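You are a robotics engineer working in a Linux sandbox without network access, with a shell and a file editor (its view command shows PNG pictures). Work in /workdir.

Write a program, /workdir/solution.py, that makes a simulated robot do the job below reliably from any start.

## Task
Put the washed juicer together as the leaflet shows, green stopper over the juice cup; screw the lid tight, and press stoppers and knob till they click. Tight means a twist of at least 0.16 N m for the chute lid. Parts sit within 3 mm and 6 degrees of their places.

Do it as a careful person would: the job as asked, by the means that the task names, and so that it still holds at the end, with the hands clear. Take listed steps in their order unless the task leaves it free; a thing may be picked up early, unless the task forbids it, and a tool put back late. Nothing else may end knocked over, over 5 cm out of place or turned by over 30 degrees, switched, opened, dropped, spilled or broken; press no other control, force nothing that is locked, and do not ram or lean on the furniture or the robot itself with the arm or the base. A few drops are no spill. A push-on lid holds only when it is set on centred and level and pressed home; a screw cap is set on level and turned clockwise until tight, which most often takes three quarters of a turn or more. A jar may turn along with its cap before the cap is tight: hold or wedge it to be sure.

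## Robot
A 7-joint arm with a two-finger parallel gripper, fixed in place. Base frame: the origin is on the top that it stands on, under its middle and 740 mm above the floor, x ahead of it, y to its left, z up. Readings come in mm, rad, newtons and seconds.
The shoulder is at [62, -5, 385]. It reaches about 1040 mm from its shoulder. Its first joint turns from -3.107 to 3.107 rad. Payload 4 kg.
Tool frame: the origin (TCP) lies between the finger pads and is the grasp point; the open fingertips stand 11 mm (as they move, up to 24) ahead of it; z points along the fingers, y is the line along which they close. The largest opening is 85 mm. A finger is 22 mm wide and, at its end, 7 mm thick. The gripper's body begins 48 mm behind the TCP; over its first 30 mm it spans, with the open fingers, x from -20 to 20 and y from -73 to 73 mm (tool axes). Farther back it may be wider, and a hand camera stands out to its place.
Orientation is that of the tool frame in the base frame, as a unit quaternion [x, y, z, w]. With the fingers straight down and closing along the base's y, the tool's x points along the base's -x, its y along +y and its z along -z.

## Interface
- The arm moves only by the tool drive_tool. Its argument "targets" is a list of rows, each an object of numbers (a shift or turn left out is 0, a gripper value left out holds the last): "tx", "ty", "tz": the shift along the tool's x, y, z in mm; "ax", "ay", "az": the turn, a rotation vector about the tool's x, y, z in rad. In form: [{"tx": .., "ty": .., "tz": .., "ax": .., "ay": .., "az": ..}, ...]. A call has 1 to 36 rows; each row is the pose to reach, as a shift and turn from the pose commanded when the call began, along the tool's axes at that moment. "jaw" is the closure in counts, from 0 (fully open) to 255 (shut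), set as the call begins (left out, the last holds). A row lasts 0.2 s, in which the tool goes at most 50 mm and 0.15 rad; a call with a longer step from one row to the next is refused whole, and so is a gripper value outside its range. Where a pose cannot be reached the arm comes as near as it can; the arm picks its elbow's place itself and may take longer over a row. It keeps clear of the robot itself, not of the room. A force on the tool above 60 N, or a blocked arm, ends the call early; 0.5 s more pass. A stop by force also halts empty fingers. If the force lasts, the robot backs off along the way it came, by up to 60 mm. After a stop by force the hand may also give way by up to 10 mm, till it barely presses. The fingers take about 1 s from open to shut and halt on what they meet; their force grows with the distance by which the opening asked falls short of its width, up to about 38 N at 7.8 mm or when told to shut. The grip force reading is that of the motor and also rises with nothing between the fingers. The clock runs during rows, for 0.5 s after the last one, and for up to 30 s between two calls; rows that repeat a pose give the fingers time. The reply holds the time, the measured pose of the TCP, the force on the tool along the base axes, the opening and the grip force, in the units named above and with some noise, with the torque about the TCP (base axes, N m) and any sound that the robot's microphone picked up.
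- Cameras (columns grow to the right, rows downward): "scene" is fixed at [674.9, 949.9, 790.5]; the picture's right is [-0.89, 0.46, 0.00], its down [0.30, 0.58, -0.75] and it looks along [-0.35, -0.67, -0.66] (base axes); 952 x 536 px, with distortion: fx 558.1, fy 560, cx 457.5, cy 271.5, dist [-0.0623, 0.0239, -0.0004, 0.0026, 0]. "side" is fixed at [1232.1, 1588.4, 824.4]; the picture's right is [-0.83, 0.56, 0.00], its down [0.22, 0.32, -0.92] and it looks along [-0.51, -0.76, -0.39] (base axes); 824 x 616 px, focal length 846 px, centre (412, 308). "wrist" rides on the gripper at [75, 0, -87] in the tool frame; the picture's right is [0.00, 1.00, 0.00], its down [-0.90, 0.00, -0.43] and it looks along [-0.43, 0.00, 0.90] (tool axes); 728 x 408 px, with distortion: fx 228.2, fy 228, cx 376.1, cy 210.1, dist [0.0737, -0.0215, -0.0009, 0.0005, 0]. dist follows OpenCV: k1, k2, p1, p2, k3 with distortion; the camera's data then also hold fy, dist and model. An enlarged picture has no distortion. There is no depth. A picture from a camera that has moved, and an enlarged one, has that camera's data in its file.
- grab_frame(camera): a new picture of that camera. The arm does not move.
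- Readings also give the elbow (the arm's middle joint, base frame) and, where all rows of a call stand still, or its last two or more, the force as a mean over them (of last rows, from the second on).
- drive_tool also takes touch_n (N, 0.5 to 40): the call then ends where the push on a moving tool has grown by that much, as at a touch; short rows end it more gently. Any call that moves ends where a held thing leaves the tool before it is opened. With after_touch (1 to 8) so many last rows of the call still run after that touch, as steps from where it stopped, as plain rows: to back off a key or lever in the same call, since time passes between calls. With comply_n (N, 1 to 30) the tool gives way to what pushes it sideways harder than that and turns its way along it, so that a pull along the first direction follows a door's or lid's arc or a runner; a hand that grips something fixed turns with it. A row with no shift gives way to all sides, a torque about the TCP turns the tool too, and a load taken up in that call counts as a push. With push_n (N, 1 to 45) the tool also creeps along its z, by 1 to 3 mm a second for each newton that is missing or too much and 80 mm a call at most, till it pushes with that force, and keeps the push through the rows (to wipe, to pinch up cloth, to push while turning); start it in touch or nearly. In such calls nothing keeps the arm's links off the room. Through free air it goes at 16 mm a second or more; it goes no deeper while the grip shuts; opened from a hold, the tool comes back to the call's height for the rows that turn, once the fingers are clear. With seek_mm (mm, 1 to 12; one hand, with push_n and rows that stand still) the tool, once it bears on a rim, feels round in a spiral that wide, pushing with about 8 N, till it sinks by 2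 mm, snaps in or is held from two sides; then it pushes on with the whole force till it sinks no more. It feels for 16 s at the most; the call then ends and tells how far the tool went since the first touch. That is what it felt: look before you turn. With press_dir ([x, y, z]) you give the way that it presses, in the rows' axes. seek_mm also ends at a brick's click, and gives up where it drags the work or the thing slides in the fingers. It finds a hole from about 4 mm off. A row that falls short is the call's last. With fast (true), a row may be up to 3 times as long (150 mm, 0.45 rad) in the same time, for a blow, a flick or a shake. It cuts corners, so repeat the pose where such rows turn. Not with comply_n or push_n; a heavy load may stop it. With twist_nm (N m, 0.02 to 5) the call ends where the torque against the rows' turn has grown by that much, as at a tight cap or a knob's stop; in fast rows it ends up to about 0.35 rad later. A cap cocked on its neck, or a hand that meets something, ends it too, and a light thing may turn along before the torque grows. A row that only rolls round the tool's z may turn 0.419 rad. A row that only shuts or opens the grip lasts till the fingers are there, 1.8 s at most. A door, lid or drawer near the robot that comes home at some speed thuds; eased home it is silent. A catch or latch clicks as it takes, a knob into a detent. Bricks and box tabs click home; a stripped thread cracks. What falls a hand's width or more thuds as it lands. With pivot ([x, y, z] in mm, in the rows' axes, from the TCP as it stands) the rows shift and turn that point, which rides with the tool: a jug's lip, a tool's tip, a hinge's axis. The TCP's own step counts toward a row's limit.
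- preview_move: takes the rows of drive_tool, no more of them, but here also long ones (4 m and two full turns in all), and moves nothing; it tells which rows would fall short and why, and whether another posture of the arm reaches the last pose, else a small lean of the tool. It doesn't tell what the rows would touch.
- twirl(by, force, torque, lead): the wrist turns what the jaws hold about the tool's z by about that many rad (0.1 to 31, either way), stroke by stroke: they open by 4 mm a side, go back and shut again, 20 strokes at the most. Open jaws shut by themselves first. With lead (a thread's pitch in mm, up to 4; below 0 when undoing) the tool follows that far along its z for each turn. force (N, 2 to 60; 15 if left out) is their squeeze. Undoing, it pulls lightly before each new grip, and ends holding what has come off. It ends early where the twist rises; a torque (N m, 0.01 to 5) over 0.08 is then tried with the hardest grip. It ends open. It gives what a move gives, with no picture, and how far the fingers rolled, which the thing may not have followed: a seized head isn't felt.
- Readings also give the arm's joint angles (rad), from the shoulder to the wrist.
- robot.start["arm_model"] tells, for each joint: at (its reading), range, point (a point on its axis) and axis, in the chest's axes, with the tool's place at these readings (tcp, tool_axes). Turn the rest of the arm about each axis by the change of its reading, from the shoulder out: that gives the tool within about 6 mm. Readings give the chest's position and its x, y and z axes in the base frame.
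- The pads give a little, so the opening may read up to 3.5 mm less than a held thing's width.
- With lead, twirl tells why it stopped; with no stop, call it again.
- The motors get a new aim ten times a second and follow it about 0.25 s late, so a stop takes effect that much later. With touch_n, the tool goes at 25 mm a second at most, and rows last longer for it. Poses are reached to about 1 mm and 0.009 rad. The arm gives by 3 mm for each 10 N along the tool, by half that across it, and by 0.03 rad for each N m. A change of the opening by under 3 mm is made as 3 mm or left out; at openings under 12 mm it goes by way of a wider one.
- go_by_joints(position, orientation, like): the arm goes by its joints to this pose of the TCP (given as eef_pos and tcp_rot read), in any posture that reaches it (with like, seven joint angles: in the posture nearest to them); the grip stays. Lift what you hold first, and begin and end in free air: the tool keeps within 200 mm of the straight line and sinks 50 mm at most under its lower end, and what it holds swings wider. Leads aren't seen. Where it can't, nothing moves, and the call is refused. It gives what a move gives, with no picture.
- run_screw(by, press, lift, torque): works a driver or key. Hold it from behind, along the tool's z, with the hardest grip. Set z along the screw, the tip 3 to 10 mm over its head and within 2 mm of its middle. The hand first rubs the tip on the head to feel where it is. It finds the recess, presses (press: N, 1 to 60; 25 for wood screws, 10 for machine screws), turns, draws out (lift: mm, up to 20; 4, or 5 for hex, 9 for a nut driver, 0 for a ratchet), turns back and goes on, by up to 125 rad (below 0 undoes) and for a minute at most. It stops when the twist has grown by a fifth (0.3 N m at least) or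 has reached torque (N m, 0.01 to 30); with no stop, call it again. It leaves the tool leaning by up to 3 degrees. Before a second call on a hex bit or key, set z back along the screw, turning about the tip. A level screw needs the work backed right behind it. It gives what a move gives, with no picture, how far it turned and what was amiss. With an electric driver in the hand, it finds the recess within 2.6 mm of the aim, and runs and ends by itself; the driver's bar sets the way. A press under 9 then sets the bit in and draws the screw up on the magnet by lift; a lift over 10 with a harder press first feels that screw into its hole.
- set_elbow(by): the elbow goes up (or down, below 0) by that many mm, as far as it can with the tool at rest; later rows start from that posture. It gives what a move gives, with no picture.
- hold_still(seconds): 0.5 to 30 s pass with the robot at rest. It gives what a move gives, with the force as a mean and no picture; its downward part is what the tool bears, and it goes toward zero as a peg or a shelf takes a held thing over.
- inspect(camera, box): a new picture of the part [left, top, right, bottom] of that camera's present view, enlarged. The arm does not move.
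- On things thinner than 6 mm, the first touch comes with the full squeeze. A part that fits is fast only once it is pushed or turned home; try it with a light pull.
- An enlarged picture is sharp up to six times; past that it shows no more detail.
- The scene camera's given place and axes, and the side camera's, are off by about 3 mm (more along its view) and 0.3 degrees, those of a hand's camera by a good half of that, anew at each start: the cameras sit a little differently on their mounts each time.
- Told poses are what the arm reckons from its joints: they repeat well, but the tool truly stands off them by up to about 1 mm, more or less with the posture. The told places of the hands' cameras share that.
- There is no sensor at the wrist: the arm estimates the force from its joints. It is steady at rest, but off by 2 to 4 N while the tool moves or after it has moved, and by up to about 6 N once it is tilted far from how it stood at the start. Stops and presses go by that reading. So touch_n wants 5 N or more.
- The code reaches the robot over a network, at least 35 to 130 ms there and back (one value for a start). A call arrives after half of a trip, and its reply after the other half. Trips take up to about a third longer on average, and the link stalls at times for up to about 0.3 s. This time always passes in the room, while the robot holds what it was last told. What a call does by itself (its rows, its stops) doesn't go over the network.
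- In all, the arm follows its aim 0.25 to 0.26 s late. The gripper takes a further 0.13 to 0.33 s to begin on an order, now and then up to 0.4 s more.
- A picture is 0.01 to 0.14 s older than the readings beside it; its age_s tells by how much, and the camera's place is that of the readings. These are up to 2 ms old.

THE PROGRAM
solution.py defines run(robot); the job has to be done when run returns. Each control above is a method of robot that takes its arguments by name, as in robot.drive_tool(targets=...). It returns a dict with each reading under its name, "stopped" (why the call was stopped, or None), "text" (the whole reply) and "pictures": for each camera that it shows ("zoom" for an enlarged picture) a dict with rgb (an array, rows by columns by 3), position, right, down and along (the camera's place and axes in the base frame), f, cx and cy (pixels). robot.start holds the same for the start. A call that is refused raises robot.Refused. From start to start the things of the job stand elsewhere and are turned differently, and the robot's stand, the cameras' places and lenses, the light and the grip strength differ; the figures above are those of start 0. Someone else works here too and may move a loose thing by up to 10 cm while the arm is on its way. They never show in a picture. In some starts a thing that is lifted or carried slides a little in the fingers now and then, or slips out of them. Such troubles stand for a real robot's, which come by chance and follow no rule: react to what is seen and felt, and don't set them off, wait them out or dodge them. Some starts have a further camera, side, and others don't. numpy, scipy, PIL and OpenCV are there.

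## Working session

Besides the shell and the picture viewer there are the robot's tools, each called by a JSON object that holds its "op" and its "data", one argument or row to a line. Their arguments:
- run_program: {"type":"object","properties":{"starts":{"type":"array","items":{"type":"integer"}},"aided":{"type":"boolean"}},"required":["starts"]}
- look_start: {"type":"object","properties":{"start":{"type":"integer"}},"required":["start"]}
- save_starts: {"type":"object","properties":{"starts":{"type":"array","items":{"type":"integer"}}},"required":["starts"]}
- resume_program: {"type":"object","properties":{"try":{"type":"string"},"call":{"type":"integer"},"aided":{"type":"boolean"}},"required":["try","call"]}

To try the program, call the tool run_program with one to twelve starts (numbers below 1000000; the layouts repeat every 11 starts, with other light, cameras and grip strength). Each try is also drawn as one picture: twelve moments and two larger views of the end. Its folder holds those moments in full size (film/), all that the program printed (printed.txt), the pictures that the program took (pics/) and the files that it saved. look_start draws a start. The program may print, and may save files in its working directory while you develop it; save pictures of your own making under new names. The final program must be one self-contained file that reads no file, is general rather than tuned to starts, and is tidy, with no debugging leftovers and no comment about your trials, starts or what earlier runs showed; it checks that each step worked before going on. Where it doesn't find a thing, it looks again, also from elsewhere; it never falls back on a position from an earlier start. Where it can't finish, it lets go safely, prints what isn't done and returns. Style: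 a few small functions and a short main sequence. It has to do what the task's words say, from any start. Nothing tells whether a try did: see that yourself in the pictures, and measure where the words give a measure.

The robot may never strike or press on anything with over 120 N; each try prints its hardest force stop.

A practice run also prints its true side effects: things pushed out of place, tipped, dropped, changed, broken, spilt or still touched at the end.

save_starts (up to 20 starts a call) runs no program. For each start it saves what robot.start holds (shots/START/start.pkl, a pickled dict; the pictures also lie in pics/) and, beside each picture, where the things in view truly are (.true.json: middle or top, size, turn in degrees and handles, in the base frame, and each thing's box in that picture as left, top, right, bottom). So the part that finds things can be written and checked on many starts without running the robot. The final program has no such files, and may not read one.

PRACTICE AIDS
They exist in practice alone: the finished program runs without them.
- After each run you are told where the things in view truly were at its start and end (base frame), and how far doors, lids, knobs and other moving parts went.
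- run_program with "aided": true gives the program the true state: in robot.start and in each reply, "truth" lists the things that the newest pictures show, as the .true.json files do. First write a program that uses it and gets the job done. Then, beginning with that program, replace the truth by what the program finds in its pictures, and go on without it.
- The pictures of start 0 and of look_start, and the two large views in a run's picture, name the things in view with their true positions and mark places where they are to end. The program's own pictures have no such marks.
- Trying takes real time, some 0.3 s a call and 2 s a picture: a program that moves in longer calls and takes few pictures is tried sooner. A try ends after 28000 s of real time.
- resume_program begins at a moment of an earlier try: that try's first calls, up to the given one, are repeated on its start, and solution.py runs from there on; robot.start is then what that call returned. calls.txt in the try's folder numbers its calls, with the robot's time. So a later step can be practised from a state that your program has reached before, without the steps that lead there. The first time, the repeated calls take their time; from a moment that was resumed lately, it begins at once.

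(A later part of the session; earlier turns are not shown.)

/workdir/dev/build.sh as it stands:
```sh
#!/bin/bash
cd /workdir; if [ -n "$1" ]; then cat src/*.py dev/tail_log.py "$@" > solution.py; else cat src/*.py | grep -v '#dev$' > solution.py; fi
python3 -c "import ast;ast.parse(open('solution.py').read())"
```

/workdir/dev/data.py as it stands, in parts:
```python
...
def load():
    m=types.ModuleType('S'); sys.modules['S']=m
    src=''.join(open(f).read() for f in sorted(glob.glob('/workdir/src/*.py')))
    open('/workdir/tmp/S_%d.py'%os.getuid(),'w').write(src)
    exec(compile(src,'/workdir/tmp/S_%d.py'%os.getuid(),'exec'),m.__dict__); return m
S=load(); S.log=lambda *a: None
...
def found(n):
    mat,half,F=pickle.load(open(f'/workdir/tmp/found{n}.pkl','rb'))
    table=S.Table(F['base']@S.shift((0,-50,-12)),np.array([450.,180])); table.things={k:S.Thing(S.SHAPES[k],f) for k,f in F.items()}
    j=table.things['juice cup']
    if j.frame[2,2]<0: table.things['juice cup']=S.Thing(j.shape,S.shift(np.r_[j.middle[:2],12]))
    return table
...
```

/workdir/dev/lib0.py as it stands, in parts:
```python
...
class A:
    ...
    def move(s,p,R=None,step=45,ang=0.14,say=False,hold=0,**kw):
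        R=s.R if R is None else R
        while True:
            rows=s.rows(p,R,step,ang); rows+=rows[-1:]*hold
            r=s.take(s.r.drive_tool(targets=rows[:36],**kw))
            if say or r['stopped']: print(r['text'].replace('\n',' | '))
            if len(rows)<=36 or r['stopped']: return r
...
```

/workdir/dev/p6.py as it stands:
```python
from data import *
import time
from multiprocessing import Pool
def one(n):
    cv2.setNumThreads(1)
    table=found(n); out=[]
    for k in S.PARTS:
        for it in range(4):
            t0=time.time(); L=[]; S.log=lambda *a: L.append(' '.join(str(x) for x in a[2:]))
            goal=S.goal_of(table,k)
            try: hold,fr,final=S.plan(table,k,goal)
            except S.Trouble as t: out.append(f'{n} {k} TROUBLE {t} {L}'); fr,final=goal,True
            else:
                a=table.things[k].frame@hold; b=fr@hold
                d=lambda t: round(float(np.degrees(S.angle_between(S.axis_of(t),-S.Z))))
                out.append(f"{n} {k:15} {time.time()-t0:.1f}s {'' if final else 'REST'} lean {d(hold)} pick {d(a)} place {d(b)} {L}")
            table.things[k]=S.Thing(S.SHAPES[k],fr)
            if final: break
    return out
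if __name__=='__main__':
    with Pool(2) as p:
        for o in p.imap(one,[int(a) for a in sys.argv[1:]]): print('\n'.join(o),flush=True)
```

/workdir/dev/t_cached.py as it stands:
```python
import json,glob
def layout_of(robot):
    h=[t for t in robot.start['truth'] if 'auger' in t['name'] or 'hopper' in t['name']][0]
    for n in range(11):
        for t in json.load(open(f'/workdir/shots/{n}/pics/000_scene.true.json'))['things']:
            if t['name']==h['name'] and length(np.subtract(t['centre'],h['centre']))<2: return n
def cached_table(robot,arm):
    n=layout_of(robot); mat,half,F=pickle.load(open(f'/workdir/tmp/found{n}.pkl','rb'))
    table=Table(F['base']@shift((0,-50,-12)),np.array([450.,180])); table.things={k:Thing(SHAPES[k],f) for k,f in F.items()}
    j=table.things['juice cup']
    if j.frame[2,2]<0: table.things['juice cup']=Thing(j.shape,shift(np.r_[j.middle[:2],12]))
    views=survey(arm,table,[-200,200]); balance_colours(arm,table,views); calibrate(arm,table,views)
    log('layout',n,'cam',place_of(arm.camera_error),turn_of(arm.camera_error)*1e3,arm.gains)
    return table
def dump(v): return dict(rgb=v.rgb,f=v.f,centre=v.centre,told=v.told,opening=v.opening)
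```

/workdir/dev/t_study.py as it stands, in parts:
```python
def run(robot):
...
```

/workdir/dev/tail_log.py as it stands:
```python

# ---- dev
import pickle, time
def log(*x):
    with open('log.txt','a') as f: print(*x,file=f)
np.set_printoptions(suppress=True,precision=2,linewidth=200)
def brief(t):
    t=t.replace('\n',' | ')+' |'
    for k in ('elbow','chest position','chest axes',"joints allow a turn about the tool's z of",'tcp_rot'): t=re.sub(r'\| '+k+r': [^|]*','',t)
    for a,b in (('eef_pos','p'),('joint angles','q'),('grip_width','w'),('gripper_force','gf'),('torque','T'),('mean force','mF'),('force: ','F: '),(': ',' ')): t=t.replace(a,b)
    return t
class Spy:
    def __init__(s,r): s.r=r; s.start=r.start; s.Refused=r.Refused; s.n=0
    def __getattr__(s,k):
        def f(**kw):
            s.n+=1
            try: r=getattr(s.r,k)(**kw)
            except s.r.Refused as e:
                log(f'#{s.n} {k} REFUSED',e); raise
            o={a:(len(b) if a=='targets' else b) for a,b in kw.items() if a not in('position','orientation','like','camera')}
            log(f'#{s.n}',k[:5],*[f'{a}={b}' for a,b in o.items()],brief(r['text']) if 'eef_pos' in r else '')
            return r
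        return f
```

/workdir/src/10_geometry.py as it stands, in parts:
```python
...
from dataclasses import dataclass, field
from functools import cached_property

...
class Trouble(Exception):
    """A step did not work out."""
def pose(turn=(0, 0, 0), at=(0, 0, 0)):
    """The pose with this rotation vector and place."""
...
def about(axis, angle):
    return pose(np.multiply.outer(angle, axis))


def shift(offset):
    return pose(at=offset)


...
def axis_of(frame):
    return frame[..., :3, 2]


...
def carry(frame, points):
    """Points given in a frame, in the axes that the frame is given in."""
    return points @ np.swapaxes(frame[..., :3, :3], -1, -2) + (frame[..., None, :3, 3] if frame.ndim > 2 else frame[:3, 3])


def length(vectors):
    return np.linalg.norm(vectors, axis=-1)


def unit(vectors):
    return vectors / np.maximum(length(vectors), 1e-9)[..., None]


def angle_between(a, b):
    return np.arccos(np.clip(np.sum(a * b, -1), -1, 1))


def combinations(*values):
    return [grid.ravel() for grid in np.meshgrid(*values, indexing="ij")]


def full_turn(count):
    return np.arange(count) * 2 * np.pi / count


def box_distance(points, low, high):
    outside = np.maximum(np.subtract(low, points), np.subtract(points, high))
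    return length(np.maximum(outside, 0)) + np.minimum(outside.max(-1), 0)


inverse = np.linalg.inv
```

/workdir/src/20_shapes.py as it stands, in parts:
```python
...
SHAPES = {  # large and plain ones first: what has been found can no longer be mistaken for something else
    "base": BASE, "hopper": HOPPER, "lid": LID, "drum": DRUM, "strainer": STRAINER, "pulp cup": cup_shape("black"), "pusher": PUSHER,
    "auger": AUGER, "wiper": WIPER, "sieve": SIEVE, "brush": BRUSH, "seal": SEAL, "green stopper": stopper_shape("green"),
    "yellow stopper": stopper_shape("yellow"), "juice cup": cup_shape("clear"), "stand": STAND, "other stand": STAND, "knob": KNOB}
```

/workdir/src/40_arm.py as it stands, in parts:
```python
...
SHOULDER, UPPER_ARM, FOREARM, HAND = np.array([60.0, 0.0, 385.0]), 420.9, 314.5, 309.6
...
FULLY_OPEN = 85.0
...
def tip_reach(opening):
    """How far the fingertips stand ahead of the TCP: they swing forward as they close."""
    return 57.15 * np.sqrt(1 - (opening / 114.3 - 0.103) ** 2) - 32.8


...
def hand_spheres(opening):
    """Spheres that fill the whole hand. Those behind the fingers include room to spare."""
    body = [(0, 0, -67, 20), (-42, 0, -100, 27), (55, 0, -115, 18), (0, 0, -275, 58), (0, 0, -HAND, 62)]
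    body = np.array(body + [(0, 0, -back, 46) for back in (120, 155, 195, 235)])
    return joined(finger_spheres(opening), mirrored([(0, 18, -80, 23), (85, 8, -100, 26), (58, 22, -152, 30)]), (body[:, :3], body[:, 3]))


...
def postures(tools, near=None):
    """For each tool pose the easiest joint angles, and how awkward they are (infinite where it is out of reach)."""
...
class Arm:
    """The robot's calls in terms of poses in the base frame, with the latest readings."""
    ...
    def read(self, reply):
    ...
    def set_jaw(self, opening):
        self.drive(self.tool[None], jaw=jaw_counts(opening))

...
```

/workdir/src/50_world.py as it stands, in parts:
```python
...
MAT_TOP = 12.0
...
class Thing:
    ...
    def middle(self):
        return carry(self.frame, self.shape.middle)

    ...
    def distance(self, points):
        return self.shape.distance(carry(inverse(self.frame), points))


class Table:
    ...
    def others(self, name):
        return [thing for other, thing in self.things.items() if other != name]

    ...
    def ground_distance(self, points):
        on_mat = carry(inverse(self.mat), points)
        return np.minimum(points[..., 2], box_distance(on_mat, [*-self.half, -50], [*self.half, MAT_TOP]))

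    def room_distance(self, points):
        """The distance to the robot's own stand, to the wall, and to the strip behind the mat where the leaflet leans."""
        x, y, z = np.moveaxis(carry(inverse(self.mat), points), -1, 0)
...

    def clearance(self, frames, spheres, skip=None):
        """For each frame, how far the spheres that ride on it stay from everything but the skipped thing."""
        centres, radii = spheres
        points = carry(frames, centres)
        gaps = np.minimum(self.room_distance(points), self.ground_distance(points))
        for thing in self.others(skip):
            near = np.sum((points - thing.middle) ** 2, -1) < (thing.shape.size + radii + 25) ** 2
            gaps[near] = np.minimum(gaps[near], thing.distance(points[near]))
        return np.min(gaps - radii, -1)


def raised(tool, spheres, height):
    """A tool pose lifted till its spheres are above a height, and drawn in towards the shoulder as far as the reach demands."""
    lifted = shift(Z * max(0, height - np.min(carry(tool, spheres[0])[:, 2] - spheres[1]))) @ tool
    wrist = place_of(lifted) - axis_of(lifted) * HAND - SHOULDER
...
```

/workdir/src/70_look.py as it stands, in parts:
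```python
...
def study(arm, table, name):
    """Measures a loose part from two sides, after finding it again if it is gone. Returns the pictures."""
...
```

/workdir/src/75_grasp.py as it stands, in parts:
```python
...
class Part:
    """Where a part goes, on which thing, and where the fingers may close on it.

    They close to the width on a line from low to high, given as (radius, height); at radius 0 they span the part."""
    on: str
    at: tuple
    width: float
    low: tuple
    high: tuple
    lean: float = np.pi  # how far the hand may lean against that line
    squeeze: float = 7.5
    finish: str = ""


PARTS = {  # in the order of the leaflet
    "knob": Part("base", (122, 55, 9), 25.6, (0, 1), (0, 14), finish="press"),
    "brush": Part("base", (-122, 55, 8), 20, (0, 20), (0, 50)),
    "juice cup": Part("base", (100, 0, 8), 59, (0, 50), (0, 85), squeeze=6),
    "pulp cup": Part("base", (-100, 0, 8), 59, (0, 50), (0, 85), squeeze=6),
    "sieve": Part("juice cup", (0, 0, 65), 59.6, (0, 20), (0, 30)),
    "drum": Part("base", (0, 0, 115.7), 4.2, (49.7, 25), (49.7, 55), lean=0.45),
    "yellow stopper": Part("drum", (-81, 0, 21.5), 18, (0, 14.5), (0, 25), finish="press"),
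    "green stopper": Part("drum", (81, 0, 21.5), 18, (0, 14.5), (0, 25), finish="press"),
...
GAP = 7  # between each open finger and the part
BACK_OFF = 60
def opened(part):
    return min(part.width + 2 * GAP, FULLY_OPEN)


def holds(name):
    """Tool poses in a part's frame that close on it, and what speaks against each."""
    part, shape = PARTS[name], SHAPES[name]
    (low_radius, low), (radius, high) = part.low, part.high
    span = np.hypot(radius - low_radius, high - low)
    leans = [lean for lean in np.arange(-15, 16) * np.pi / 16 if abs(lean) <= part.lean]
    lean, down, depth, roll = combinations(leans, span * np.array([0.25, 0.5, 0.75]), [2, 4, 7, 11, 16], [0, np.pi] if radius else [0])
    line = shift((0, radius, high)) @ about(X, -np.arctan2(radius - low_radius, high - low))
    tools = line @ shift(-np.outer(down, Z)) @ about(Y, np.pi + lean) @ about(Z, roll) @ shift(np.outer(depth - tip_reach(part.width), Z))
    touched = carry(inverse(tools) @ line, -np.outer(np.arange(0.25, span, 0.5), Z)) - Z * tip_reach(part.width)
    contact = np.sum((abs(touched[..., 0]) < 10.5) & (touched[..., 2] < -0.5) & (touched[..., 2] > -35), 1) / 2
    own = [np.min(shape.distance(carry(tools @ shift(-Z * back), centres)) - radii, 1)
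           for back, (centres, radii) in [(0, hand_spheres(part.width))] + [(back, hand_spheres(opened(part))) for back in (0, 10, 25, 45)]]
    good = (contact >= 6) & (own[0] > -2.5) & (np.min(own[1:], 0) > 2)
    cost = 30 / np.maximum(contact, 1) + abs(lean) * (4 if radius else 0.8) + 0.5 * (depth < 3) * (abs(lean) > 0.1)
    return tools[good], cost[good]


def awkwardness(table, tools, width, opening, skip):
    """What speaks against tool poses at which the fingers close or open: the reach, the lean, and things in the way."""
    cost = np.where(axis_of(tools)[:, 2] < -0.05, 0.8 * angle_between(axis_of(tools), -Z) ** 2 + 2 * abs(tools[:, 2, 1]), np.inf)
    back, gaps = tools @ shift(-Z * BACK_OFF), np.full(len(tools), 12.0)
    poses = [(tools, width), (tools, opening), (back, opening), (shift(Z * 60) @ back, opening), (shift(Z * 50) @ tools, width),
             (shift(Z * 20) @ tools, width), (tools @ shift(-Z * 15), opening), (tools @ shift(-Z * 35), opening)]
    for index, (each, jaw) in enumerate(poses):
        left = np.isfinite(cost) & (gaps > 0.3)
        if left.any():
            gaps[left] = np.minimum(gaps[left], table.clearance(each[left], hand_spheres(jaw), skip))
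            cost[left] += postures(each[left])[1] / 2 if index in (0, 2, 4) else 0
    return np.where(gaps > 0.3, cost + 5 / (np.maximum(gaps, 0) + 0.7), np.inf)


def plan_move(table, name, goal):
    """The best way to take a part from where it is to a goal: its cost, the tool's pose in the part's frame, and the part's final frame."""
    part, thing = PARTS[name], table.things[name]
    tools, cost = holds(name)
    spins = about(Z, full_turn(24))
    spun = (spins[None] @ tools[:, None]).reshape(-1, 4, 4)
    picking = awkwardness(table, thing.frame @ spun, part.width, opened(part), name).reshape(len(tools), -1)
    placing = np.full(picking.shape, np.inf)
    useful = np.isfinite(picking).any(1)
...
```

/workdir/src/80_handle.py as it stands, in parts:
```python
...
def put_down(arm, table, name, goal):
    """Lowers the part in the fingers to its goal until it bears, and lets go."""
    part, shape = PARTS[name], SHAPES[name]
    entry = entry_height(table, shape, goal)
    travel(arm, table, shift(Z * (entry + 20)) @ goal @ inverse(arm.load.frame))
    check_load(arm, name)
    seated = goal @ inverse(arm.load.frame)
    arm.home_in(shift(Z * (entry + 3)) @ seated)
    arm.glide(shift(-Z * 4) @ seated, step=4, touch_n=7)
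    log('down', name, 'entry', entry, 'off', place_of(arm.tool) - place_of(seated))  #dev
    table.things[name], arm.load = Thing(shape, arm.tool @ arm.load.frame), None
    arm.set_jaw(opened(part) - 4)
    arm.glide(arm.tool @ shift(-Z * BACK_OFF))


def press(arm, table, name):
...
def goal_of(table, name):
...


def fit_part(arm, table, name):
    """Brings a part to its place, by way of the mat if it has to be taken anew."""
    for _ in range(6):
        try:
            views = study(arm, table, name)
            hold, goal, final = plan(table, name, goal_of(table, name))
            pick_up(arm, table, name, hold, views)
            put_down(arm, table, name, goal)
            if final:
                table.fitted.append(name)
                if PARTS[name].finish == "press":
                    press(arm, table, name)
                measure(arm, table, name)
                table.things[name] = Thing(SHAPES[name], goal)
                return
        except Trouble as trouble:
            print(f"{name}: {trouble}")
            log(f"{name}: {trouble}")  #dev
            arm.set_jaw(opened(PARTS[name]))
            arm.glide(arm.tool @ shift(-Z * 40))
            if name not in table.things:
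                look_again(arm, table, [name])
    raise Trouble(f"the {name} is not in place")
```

View /workdir/pics/a.png

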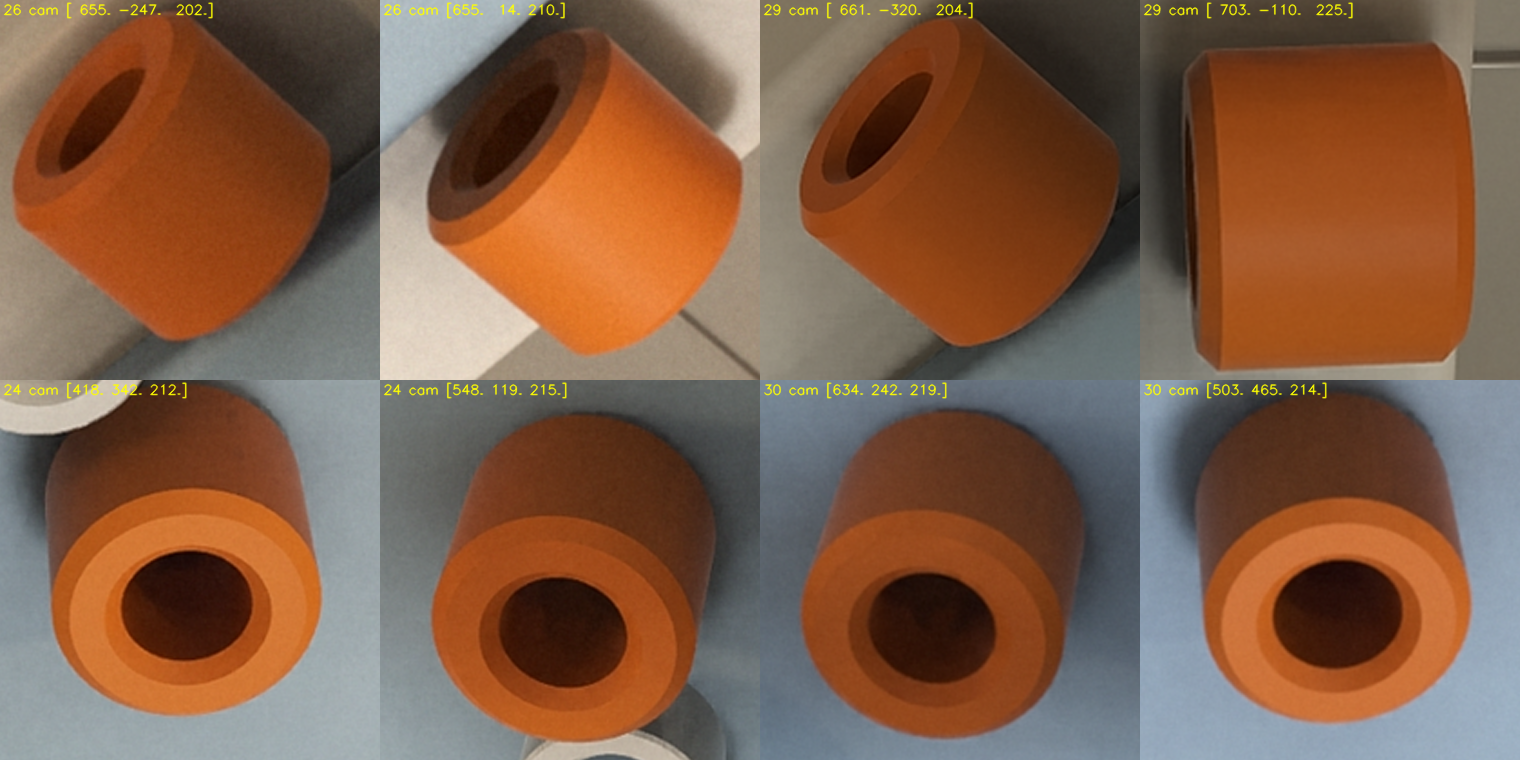

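```bash
cd /workdir; python3 - <<'EOF'
import re
p='src/75_grasp.py'; s=open(p).read()
i=s.index('def holds(name):')
s=s[:i]+'''@cache
def holds(name):
    """Tool poses in a part's frame that close on it, each spun about the part's axis in 24 steps, and what speaks against each."""
    part, shape = PARTS[name], SHAPES[name]
    (low_radius, low), (radius, high) = part.low, part.high
    span = np.hypot(radius - low_radius, high - low)
    leans = [lean for lean in np.arange(-15, 16) * np.pi / 16 if abs(lean) <= part.lean]
    lean, down, depth, roll = combinations(leans, span * np.linspace(0.2, 1, 5), [0, 1.5, 3, 5, 8, 12, 16], [0, np.pi] if radius else [0])
    line = shift((0, radius, high)) @ about(X, -np.arctan2(radius - low_radius, high - low))
    tools = line @ shift(-np.outer(down, Z)) @ about(Y, np.pi + lean) @ about(Z, roll) @ shift(np.outer(depth - tip_reach(part.width), Z))
    touched = carry(inverse(tools) @ line, -np.outer(np.arange(0.25, span, 0.5), Z)) - Z * tip_reach(part.width)
    on_pad = (abs(touched[..., 0]) < 10.5) & (touched[..., 2] < -0.5) & (touched[..., 2] > -35)
    contact, bite = np.sum(on_pad, 1) / 2, np.max(-touched[..., 2] * on_pad, 1)
    own = [np.min(shape.distance(carry(tools @ shift(-Z * back), centres)) - radii, 1)
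           for back, (centres, radii) in [(0, hand_spheres(part.width))] + [(back, hand_spheres(opened(part))) for back in (0, 10, 25, 45)]]
    good = (contact >= 6) & (bite > 2) & (own[0] > -2.5) & (np.min(own[1:], 0) > 2)
    cost = 30 / np.maximum(contact, 1) + 6 / np.maximum(bite, 1) + abs(lean) * (4 if radius else 0.8) + 0.02 * depth
    return about(Z, full_turn(24)) @ tools[good, None], cost[good]


def slant(tools):
    """What speaks against a hand that does not point down, or has one finger above the other."""
    return np.where(tools[..., 2, 2] < -0.05, 0.8 * angle_between(axis_of(tools), -Z) ** 2 + 2 * abs(tools[..., 2, 1]), np.inf)


def awkwardness(table, tools, width, opening, skip):
    """What speaks against tool poses at which the fingers close or open: the slant, the reach, and things in the way."""
    cost, back, gaps = slant(tools), tools @ shift(-Z * BACK_OFF), np.full(tools.shape[:-2], 12.0)
    poses = [(tools, width), (tools, opening), (back, opening), (shift(Z * 60) @ back, opening), (shift(Z * 50) @ tools, width),
             (shift(Z * 20) @ tools, width), (tools @ shift(-Z * 15), opening), (tools @ shift(-Z * 35), opening)]
    for index, (each, jaw) in enumerate(poses):
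        left = np.isfinite(cost) & (gaps > 0.3)
        if left.any():
            gaps[left] = np.minimum(gaps[left], table.clearance(each[left], hand_spheres(jaw), skip))
            cost[left] += postures(each[left])[1] / 2 if index in (0, 2, 4) else 0
    return np.where(gaps > 0.3, cost + 5 / (np.maximum(gaps, 0) + 0.7), np.inf)


def plan_move(table, name, start, goal):
    """The best way to take a part from one frame to another: its cost, the tool's pose in the part's frame, and the part's final frame."""
    part, (tools, cost) = PARTS[name], holds(name)
    turning = np.zeros((24, 24)) if SHAPES[name].round else np.where(np.eye(24), 0, np.inf)
    at_least = cost + slant(start @ tools).min(1) + slant(goal @ tools).min(1) + 1
    best = np.inf, None, None
    for batch in np.array_split(np.argsort(at_least), len(cost) // 30 + 1):
        if at_least[batch[0]] >= best[0]:
            break
        picking = awkwardness(table, start @ tools[batch], part.width, opened(part), name)
        placing = awkwardness(table, goal @ tools[batch], part.width, released(part), name)
        total = cost[batch, None, None] + picking[:, :, None] + placing[:, None, :] + turning
        hold, first, last = np.unravel_index(np.argmin(total), total.shape)
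        if total.min() < best[0]:
            best = total.min(), tools[batch[hold], first], goal @ tools[batch[hold], last] @ inverse(tools[batch[hold], first])
    return best


def resting_places(table, name):
    """Frames for a part, standing and lying, on free spots of the mat that are easy to reach."""
    shape = SHAPES[name]
    x, y, z = combinations(*(np.arange(50 - half, half - 50, 15) for half in table.half), [MAT_TOP])
    spots = carry(table.mat, np.c_[x, y, z])
    homeward = unit((SHOULDER - spots) * [1, 1, 0])
    room = np.min([thing.distance(spots + up * (Z + homeward)) for thing in table.others(name) for up in (5, 40, 80)], 0) - shape.radius
    marks = np.minimum(room, 70) - 0.2 * abs(length(spots[:, :2] - SHOULDER[:2]) - 480)
    for side in (x < 0, x >= 0):
        best = np.argmax(np.where(side, marks, -np.inf))
        if PARTS[name].stands:
            yield shift(spots[best])
        yield shift(spots[best] + Z * shape.radius) @ pose(np.cross(Z, homeward[best]) * np.pi / 2) @ shift(-shape.middle)


def plan(table, name, goal):
    """The next move of a part: straight to its goal if that goes well, else to where it can be taken anew."""
    start = table.things[name].frame
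    moves = [(*plan_move(table, name, start, goal), True)]
    for rest in resting_places(table, name) if moves[0][0] > 18 else ():
        cost, hold, frame = plan_move(table, name, start, rest)
        if cost < min(move[0] for move in moves):
            onward = plan_move(table, name, rest, goal)[0]
            moves.append((cost + min(onward, 30 + 20 * (axis_of(rest) @ axis_of(start) > 0.9) - 10 * axis_of(rest)[2]), hold, frame, False))
    log('plan', name, [(round(float(move[0]), 1), move[3]) for move in moves])  #dev
    cost, *move = min(moves, key=lambda move: move[0])
    if not np.isfinite(cost):
        raise Trouble("I can't get the fingers round it")
    return move
'''
s=s.replace('''    finish: str = ""
''','''    finish: str = ""
    stands: bool = True
''')
s=s.replace('''(0, 25), finish="press")''','''(0, 25), finish="press", stands=False)''')
s=s.replace('''    return min(part.width + 2 * GAP, FULLY_OPEN)
''','''    return min(part.width + 2 * GAP, FULLY_OPEN)


def released(part):
    return min(part.width + 2 * GAP - 4, FULLY_OPEN)
''')
open(p,'w').write(s)
p='src/10_geometry.py'; s=open(p).read()
s=s.replace('from functools import cached_property','from functools import cache, cached_property'); open(p,'w').write(s)
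p='dev/p6.py'; s=open(p).read()
s=s.replace("            goal=S.goal_of(table,k)\n","""            goal=S.goal_of(table,k)
            if k=='seal':
                t=table.things[k]
                if S.axis_of(t.frame)@(2*S.Z+S.unit((S.SHOULDER-t.middle)*[1,1,0]))<0: table.things[k]=S.Thing(t.shape,t.frame@S.pose(S.X*np.pi,S.Z*20))
""")
s=s.replace("    table=found(n); out=[]\n","""    table=found(n); out=[]
    for k,t in table.things.items():
        if 'stopper' in k and abs(t.frame[2,2])<.4:
            a=S.unit(S.axis_of(t.frame)*[1,1,0]); table.things[k]=S.Thing(t.shape,S.pose(np.cross(S.Z,a)*np.pi/2,np.r_[t.middle[:2],21])@S.shift(-t.shape.middle))
""")
open(p,'w').write(s)
EOF
export OMP_NUM_THREADS=1 OPENBLAS_NUM_THREADS=1; cd dev; timeout 570 python3 p6.py 0 1 2 3 4 5 6 7 8 9 10 > ../tmp/plan.txt; grep -v 'lean 0 pick 0 place 0' ../tmp/plan.txt | sed 's/False/F/g;s/True/T/g' | grep -v -e brush -e hopper
```

```text
0 knob            28.4s REST lean 101 pick 2 place 11 ['[(inf, T), (37.4, F), (19.8, F)]']
0 knob            5.5s  lean 56 pick 34 place 56 ['[(13.4, T)]']
0 pulp cup        2.4s  lean 11 pick 11 place 11 ['[(2.5, T)]']
0 yellow stopper  5.9s  lean 56 pick 34 place 56 ['[(12.5, T)]']
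0 green stopper   32.7s REST lean 90 pick 5 place 2 ['[(inf, T), (38.9, F), (18.6, F)]']
0 green stopper   9.4s  lean 56 pick 34 place 56 ['[(10.2, T)]']
0 pusher          11.0s  lean 79 pick 31 place 79 ['[(10.1, T)]']
1 knob            5.0s  lean 0 pick 14 place 0 ['[(5.9, T)]']
1 pulp cup        7.8s  lean 79 pick 18 place 79 ['[(13.0, T)]']
1 sieve           11.6s  lean 45 pick 19 place 45 ['[(9.4, T)]']
1 yellow stopper  7.4s  lean 68 pick 23 place 68 ['[(12.6, T)]']
1 green stopper   6.5s  lean 56 pick 34 place 56 ['[(10.5, T)]']
2 pulp cup        2.7s  lean 11 pick 11 place 11 ['[(2.6, T)]']
2 sieve           11.8s  lean 22 pick 3 place 22 ['[(7.8, T)]']
2 yellow stopper  7.7s  lean 56 pick 34 place 56 ['[(10.7, T)]']
2 green stopper   8.8s  lean 56 pick 34 place 56 ['[(10.3, T)]']
3 sieve           11.2s  lean 45 pick 26 place 45 ['[(9.3, T)]']
3 yellow stopper  8.9s  lean 56 pick 34 place 56 ['[(10.3, T)]']
3 green stopper   33.5s REST lean 101 pick 22 place 12 ['[(inf, T), (23.1, F), (21.2, F)]']
3 green stopper   7.5s  lean 56 pick 34 place 56 ['[(10.3, T)]']
3 auger           2.5s  lean 11 pick 11 place 11 ['[(3.4, T)]']
3 pusher          5.4s  lean 11 pick 11 place 11 ['[(3.0, T)]']
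4 pulp cup        1.1s  lean 11 pick 11 place 11 ['[(2.3, T)]']
4 sieve           11.3s  lean 67 pick 1 place 67 ['[(12.0, T)]']
4 yellow stopper  37.5s REST lean 90 pick 5 place 6 ['[(inf, T), (20.5, F), (19.4, F)]']
4 yellow stopper  8.1s  lean 56 pick 34 place 56 ['[(10.8, T)]']
4 green stopper   8.7s  lean 56 pick 34 place 56 ['[(11.6, T)]']
4 seal            50.5s REST lean 56 pick 34 place 56 ['[(inf, T), (21.0, F), (56.2, F), (36.3, F)]']
5 yellow stopper  8.4s  lean 56 pick 34 place 56 ['[(10.7, T)]']
5 green stopper   7.7s  lean 56 pick 34 place 56 ['[(13.5, T)]']
5 pusher          61.1s REST lean 112 pick 18 place 23 ['[(inf, T), (10.6, F), (10.5, F)]']
5 pusher          7.9s  lean 68 pick 23 place 68 ['[(5.7, T)]']
6 juice cup       1.5s  lean 22 pick 22 place 22 ['[(2.7, T)]']
6 pulp cup        55.2s REST lean 79 pick 7 place 79 ['[(inf, T), (8.6, F), (10.5, F), (9.9, F)]']
6 sieve           12.0s  lean 34 pick 13 place 34 ['[(8.7, T)]']
6 yellow stopper  8.5s  lean 56 pick 34 place 56 ['[(10.5, T)]']
6 green stopper   9.3s  lean 56 pick 35 place 56 ['[(12.4, T)]']
7 knob            7.0s  lean 22 pick 18 place 22 ['[(8.1, T)]']
7 yellow stopper  7.9s  lean 56 pick 34 place 56 ['[(10.4, T)]']
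7 green stopper   8.0s  lean 56 pick 34 place 56 ['[(11.0, T)]']
7 seal            47.3s REST lean 56 pick 33 place 56 ['[(inf, T), (17.6, F), (36.1, F), (17.6, F), (56.2, F)]']
7 pusher          4.3s  lean 11 pick 11 place 11 ['[(3.0, T)]']
8 pulp cup        8.7s  lean 79 pick 11 place 79 ['[(9.6, T)]']
8 yellow stopper  37.0s REST lean 101 pick 11 place 12 ['[(inf, T), (19.8, F), (21.3, F)]']
8 yellow stopper  7.7s  lean 56 pick 34 place 56 ['[(11.2, T)]']
8 green stopper   7.7s  lean 56 pick 34 place 56 ['[(10.8, T)]']
```

```bash
cd /workdir; cat > dev/prof2.py <<'EOF'
from data import *
import cProfile,pstats
table=found(5)
print({k:len(S.holds(k)[1]) for k in S.PARTS})
k='pusher'
cProfile.run("S.plan(table,k,S.goal_of(table,k)@S.shift((0,0,150)))",'/tmp/p.out'); pstats.Stats('/tmp/p.out').sort_stats('tottime').print_stats(10)
EOF
export OMP_NUM_THREADS=1 OPENBLAS_NUM_THREADS=1; cd dev; timeout 570 python3 prof2.py | cut -c1-170
```

```text
{'knob': 911, 'brush': 914, 'juice cup': 829, 'pulp cup': 829, 'sieve': 865, 'drum': 316, 'yellow stopper': 874, 'green stopper': 874, 'seal': 957, 'wiper': 310, 'straine
Sun Dec 27 13:05:45 2026    /tmp/p.out

         3194306 function calls in 55.027 seconds

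   Ordered by: internal time
   List reduced from 168 to 10 due to restriction <10>

   ncalls  tottime  percall  cumtime  percall filename:lineno(function)
    82047   20.174    0.000   20.174    0.000 {method 'reduce' of 'numpy.ufunc' objects}
     1430   11.686    0.008   50.948    0.036 /workdir/tmp/S_1000.py:649(clearance)
    52962    3.927    0.000    4.238    0.000 /workdir/tmp/S_1000.py:50(carry)
     7159    3.109    0.000    9.211    0.001 /workdir/tmp/S_1000.py:75(box_distance)
     1430    2.233    0.002   10.291    0.007 /workdir/tmp/S_1000.py:641(room_distance)
    35825    2.109    0.000    4.500    0.000 /workdir/tmp/S_1000.py:113(distance)
      581    0.960    0.002    3.054    0.005 /workdir/tmp/S_1000.py:466(postures)
```

```bash
cd /workdir; python3 - <<'EOF'
p='src/10_geometry.py'; s=open(p).read()
s=s.replace('''    return np.linalg.norm(vectors, axis=-1)
''','''    return np.sqrt(np.einsum("...i,...i", vectors, vectors))
''')
s=s.replace('''    return length(np.maximum(outside, 0)) + np.minimum(outside.max(-1), 0)
''','''    return length(np.maximum(outside, 0)) + np.minimum(reduce(np.maximum, np.moveaxis(outside, -1, 0)), 0)
''')
s=s.replace('from functools import cache, cached_property','from functools import cache, cached_property, reduce')
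open(p,'w').write(s)
p='src/50_world.py'; s=open(p).read()
s=s.replace('''        points = carry(frames, centres)
        gaps = np.minimum(self.room_distance(points), self.ground_distance(points))
        for thing in self.others(skip):
            near = np.sum((points - thing.middle) ** 2, -1) < (thing.shape.size + radii + 25) ** 2
            gaps[near] = np.minimum(gaps[near], thing.distance(points[near]))
        return np.min(gaps - radii, -1)
''','''        points = carry(frames, centres)
        gaps = self.ground_distance(points) - radii
        above = gaps.min(-1) > -20 * spare
        points, left = points[above], gaps[above] + radii
        left, squares = np.minimum(left, self.room_distance(points)), length(points) ** 2
        for thing in self.others(skip):
            near = squares - 2 * points @ thing.middle < (thing.shape.size + radii + 25) ** 2 - thing.middle @ thing.middle
            left[near] = np.minimum(left[near], thing.distance(points[near])) if near.any() else 0
        gaps[above] = left - radii
        return gaps.min(-1)
''').replace(' > -20 * spare',' > 0')
open(p,'w').write(s)
p='src/75_grasp.py'; s=open(p).read()
s=s.replace('''        placing = awkwardness(table, goal @ tools[batch], part.width, released(part), name)
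''','''        batch, picking = (each[np.isfinite(picking).any(1)] for each in (batch, picking))
        if not len(batch):
            continue
        placing = awkwardness(table, goal @ tools[batch], part.width, released(part), name)
''')
open(p,'w').write(s)
EOF
export OMP_NUM_THREADS=1 OPENBLAS_NUM_THREADS=1; cd dev; timeout 570 python3 prof2.py | cut -c1-170
```

```text
{'knob': 911, 'brush': 914, 'juice cup': 829, 'pulp cup': 829, 'sieve': 865, 'drum': 316, 'yellow stopper': 874, 'green stopper': 874, 'seal': 957, 'wiper': 310, 'straine
Sun Dec 27 13:06:21 2026    /tmp/p.out

         1041168 function calls in 7.491 seconds

   Ordered by: internal time
   List reduced from 168 to 10 due to restriction <10>

   ncalls  tottime  percall  cumtime  percall filename:lineno(function)
      867    1.043    0.001    4.690    0.005 /workdir/tmp/S_1000.py:649(clearance)
    48100    1.021    0.000    1.222    0.000 /workdir/tmp/S_1000.py:50(carry)
      372    0.553    0.001    1.931    0.005 /workdir/tmp/S_1000.py:466(postures)
     2106    0.438    0.000    0.837    0.000 /workdir/tmp/S_1000.py:75(box_distance)
    24938    0.297    0.000    0.297    0.000 {method 'reduce' of 'numpy.ufunc' objects}
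     4366    0.294    0.000    0.557    0.000 /workdir/tmp/S_1000.py:21(pose)
     7313    0.271    0.000    0.271    0.000 {built-in method numpy._core._multiarray_umath.c_einsum}
      867    0.242    0.000    0.901    0.001 /workdir/tmp/S_1000.py:641(room_distance)
      168    0.202    0.001    7.210    0.043 /workdir/tmp/S_1000.py:1090(awkwardness)
```

```bash
cd /workdir; python3 - <<'EOF'
p='src/80_handle.py'; s=open(p).read()
s=s.replace('''    table.things[name], arm.load = Thing(shape, arm.tool @ arm.load.frame), None
    arm.set_jaw(opened(part) - 4)
''','''    table.things[name], arm.load = Thing(shape, arm.tool @ arm.load.frame), None
    if part.finish == "screw":
        arm.read(arm.robot.twirl(by=12, force=25, torque=0.25, lead=3))
    arm.set_jaw(released(part))
''')
s=s.replace('''            views = study(arm, table, name)
''','''            views = study(arm, table, name)
            face_robot(table, name)
''')
s=s.replace('''def fit_part(''','''def face_robot(table, name):
    thing = table.things[name]
    if name == "seal" and axis_of(thing.frame) @ (2 * Z + unit((SHOULDER - thing.middle) * [1, 1, 0])) < 0:
        table.things[name] = Thing(thing.shape, thing.frame @ pose(X * np.pi, Z * thing.shape.height))


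def fit_part(''')
open(p,'w').write(s)
EOF
cat > dev/t_all.py <<'EOF'
def run(robot):
    arm=Arm(Spy(robot)); table=cached_table(robot,arm)
    try:
        for name in PARTS:
            log('=====',name); fit_part(arm,table,name)
            pickle.dump(dict(error=arm.camera_error,gains=arm.gains,mat=table.mat,frames={k:t.frame for k,t in table.things.items()},fitted=table.fitted,call=arm.robot.n),open(f'state_{name}.pkl','wb'))
    except Trouble as t: print(t)
EOF
dev/build.sh dev/t_cached.py dev/t_all.py
```

```text
(no output)
```

{"op": "run_program", "data": {
  "starts": [13,11,15],
  "aided": true
}}

```text
start 13: the program crashed; ended at 392 s after 266 calls; force stops 0; side effects: juicer pulp stopper is still touched; picture: runs/009_start13/film.png
truly, at the start (base frame, mm): clear juice cup middle [518.0, 507.0, 55.0], turned -142.0 degrees; black pulp cup middle [430.0, -280.0, 55.0], turned -74.0 degrees; green froth sieve middle [366.0, 617.0, 21.0], turned -113.0 degrees; juicer drum middle [198.0, -188.0, 40.0], turned 100.0 degrees; orange shaft seal middle [482.0, 231.0, 22.0], turned -128.0 degrees; grey wiper frame middle [365.0, -142.0, 45.0], turned -178.0 degrees; mesh strainer middle [519.0, -82.0, 52.0], turned 36.0 degrees; brown auger middle [463.0, 351.0, 48.0], turned 5.0 degrees; red hopper middle [189.0, 514.0, 32.0], turned 84.0 degrees; black pusher middle [401.0, 499.0, 59.0], turned 92.0 degrees; mesh brush middle [442.0, 542.0, 61.0], turned 90.0 degrees; green juice stopper middle [335.0, -227.0, 21.0], turned 37.0 degrees; yellow pulp stopper middle [452.0, 184.0, 21.0], turned -177.0 degrees; chute lid middle [237.0, 377.0, 68.0], turned 90.0 degrees; speed knob middle [513.0, 43.0, 22.0], turned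 -56.0 degrees; leaflet middle [-41.0, 462.0, 133.0], turned 87.0 degrees
truly, at the end (base frame, mm): clear juice cup middle [303.0, 247.0, 63.0], turned 98.0 degrees; black pulp cup middle [302.0, 46.0, 63.0], turned -88.0 degrees; green froth sieve middle [301.0, 247.0, 100.0], turned 116.0 degrees; juicer drum middle [302.0, 147.0, 155.0], turned 90.0 degrees; orange shaft seal middle [482.0, 231.0, 22.0], turned -128.0 degrees; grey wiper frame middle [365.0, -142.0, 45.0], turned -178.0 degrees; mesh strainer middle [519.0, -82.0, 52.0], turned 36.0 degrees; brown auger middle [463.0, 351.0, 48.0], turned 5.0 degrees; red hopper middle [189.0, 514.0, 32.0], turned 84.0 degrees; black pusher middle [401.0, 499.0, 59.0], turned 92.0 degrees; mesh brush middle [247.0, 25.0, 69.0], turned -149.0 degrees; green juice stopper middle [334.0, -225.0, 21.0], turned 123.0 degrees; yellow pulp stopper middle [302.0, 66.0, 196.0], turned -107.0 degrees; chute lid middle [237.0, 377.0, 68.0], turned 90.0 degrees; speed knob middle [247.0, 269.0, 32.0], turned -39.0 degrees; juicer motor base middle [302.0, 147.0, 88.0], turned 90.0 degrees
sieve: it slipped out of the fingers
Traceback (most recent call last):
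  File "solution.py", line 1341, in run
    log('=====',name); fit_part(arm,table,name)
                       ~~~~~~~~^^^^^^^^^^^^^^^^
  File "solution.py", line 1283, in fit_part
    put_down(arm, table, name, goal)
    ~~~~~~~~^^^^^^^^^^^^^^^^^^^^^^^^
  File "solution.py", line 1228, in put_down
    travel(arm, table, shift(Z * (entry + 20)) @ goal @ inverse(arm.load.frame))
    ~~~~~~^^^^^^^^^^^^^^^^^^^^^^^^^^^^^^^^^^^^^^^^^^^^^^^^^^^^^^^^^^^^^^^^^^^^^^
  File "solution.py", line 706, in travel
    arm.go_by_joints(path[-1], joints)
    ~~~~~~~~~~~~~~~~^^^^^^^^^^^^^^^^^^
  File "solution.py", line 573, in go_by_joints
    self.read(self.robot.go_by_joints(position=place_of(goal).tolist(), like=joints.tolist(),
              ~~~~~~~~~~~~~~~~~~~~~~~^^^^^^^^^^^^^^^^^^^^^^^^^^^^^^^^^^^^^^^^^^^^^^^^^^^^^^^^
  File "solution.py", line 1315, in f
    try: r=getattr(s.r,k)(**kw)
           ~~~~~~~~~~~~~~^^^^^^
Refused: it found no way there; nothing moved

start 11: the program crashed; ended at 437 s after 274 calls; force stops 0; side effects: juicer pulp stopper is still touched; picture: runs/009_start11/film.png
truly, at the start (base frame, mm): clear juice cup middle [421.0, 72.0, 55.0], turned -2.0 degrees; black pulp cup middle [520.0, -215.0, 55.0], turned 103.0 degrees; green froth sieve middle [525.0, 506.0, 27.0], turned 40.0 degrees; juicer drum middle [198.0, -204.0, 40.0], turned -97.0 degrees; orange shaft seal middle [491.0, 4.0, 22.0], turned -166.0 degrees; grey wiper frame middle [412.0, -236.0, 45.0], turned 8.0 degrees; mesh strainer middle [452.0, -70.0, 52.0], turned 101.0 degrees; brown auger middle [523.0, 290.0, 48.0], turned -133.0 degrees; red hopper middle [218.0, 476.0, 32.0], turned -143.0 degrees; black pusher middle [391.0, 594.0, 19.0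], turned -161.0 degrees; mesh brush middle [442.0, 492.0, 61.0], turned 90.0 degrees; green juice stopper middle [378.0, -128.0, 21.0], turned 99.0 degrees; yellow pulp stopper middle [425.0, 136.0, 21.0], turned -162.0 degrees; chute lid middle [237.0, 327.0, 68.0], turned 90.0 degrees; speed knob middle [552.0, -45.0, 13.0], turned 96.0 degrees; juicer motor base middle [302.0, 97.0, 88.0], turned 90.0 degrees
truly, at the end (base frame, mm): clear juice cup middle [302.0, 197.0, 63.0], turned 118.0 degrees; black pulp cup middle [302.0, -3.0, 63.0], turned 88.0 degrees; green froth sieve middle [303.0, 196.0, 100.0], turned 161.0 degrees; juicer drum middle [302.0, 97.0, 155.0], turned 90.0 degrees; orange shaft seal middle [491.0, 4.0, 22.0], turned -166.0 degrees; grey wiper frame middle [412.0, -236.0, 45.0], turned 8.0 degrees; mesh strainer middle [452.0, -70.0, 52.0], turned 101.0 degrees; brown auger middle [523.0, 290.0, 48.0], turned -133.0 degrees; red hopper middle [218.0, 476.0, 32.0], turned -143.0 degrees; black pusher middle [391.0, 594.0, 19.0], turned -161.0 degrees; mesh brush middle [247.0, -25.0, 69.0], turned 88.0 degrees; green juice stopper middle [378.0, -128.0, 21.0], turned 99.0 degrees; yellow pulp stopper middle [302.0, 16.0, 247.0], turned -11.0 degrees; chute lid middle [237.0, 327.0, 68.0], turned 90.0 degrees; speed knob middle [247.0, 219.0, 32.0], turned -15.0 degrees; juicer motor base middle [302.0, 97.0, 88.0], turned 90.0 degrees
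knob: things near it have moved
Traceback (most recent call last):
  File "solution.py", line 1341, in run
    log('=====',name); fit_part(arm,table,name)
                       ~~~~~~~~^^^^^^^^^^^^^^^^
  File "solution.py", line 1283, in fit_part
    put_down(arm, table, name, goal)
    ~~~~~~~~^^^^^^^^^^^^^^^^^^^^^^^^
  File "solution.py", line 1228, in put_down
    travel(arm, table, shift(Z * (entry + 20)) @ goal @ inverse(arm.load.frame))
    ~~~~~~^^^^^^^^^^^^^^^^^^^^^^^^^^^^^^^^^^^^^^^^^^^^^^^^^^^^^^^^^^^^^^^^^^^^^^
  File "solution.py", line 706, in travel
    arm.go_by_joints(path[-1], joints)
    ~~~~~~~~~~~~~~~~^^^^^^^^^^^^^^^^^^
  File "solution.py", line 573, in go_by_joints
    self.read(self.robot.go_by_joints(position=place_of(goal).tolist(), like=joints.tolist(),
              ~~~~~~~~~~~~~~~~~~~~~~~^^^^^^^^^^^^^^^^^^^^^^^^^^^^^^^^^^^^^^^^^^^^^^^^^^^^^^^^
  File "solution.py", line 1315, in f
    try: r=getattr(s.r,k)(**kw)
           ~~~~~~~~~~~~~~^^^^^^
Refused: it found no way there; nothing moved

start 15: the program ran to its end; ended at 608 s after 403 calls; force stops 0; side effects: none; picture: runs/009_start15/film.png
truly, at the start (base frame, mm): clear juice cup middle [575.0, 73.0, 55.0], turned 66.0 degrees; black pulp cup middle [219.0, -510.0, 55.0], turned -56.0 degrees; green froth sieve middle [727.0, 224.0, 25.0], turned 56.0 degrees; juicer drum middle [57.0, -272.0, 40.0], turned -133.0 degrees; orange shaft seal middle [656.0, -118.0, 11.0], turned 45.0 degrees; grey wiper frame middle [100.0, -417.0, 45.0], turned -130.0 degrees; mesh strainer middle [225.0, -358.0, 52.0], turned 62.0 degrees; brown auger middle [598.0, -47.0, 48.0], turned 148.0 degrees; red hopper middle [602.0, 240.0, 32.0], turned 132.0 degrees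; black pusher middle [655.0, 8.0, 59.0], turned -154.0 degrees; mesh brush middle [731.0, 106.0, 61.0], turned 45.0 degrees; green juice stopper middle [312.0, -377.0, 21.0], turned 175.0 degrees; yellow pulp stopper middle [354.0, -253.0, 21.0], turned -110.0 degrees; chute lid middle [477.0, 158.0, 68.0], turned 133.0 degrees; speed knob middle [503.0, -225.0, 22.0], turned 11.0 degrees; juicer motor base middle [353.0, -74.0, 88.0], turned 45.0 degrees
truly, at the end (base frame, mm): clear juice cup middle [424.0, -4.0, 63.0], turned 113.0 degrees; black pulp cup middle [282.0, -146.0, 63.0], turned -68.0 degrees; green froth sieve middle [423.0, -4.0, 100.0], turned -135.0 degrees; juicer drum middle [353.0, -74.0, 155.0], turned 45.0 degrees; orange shaft seal middle [656.0, -118.0, 11.0], turned 45.0 degrees; grey wiper frame middle [101.0, -417.0, 45.0], turned -130.0 degrees; mesh strainer middle [225.0, -358.0, 52.0], turned 62.0 degrees; brown auger middle [598.0, -47.0, 48.0], turned 148.0 degrees; red hopper middle [602.0, 240.0, 32.0], turned 132.0 degrees; black pusher middle [656.0, 8.0, 59.0], turned -154.0 degrees; mesh brush middle [197.0, -59.0, 22.0], turned 5.0 degrees; green juice stopper middle [311.0, -375.0, 21.0], turned 125.0 degrees; yellow pulp stopper middle [296.0, -132.0, 164.0], turned -82.0 degrees; chute lid middle [477.0, 159.0, 68.0], turned 133.0 degrees; speed knob middle [400.0, 51.0, 32.0], turned 56.0 degrees; juicer motor base middle [353.0, -74.0, 88.0], turned 45.0 degrees
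green stopper: things near it have moved
green stopper: things near it have moved
green stopper: things near it have moved
green stopper: things near it have moved
green stopper: things near it have moved
green stopper: things near it have moved
the green stopper is not in place
```

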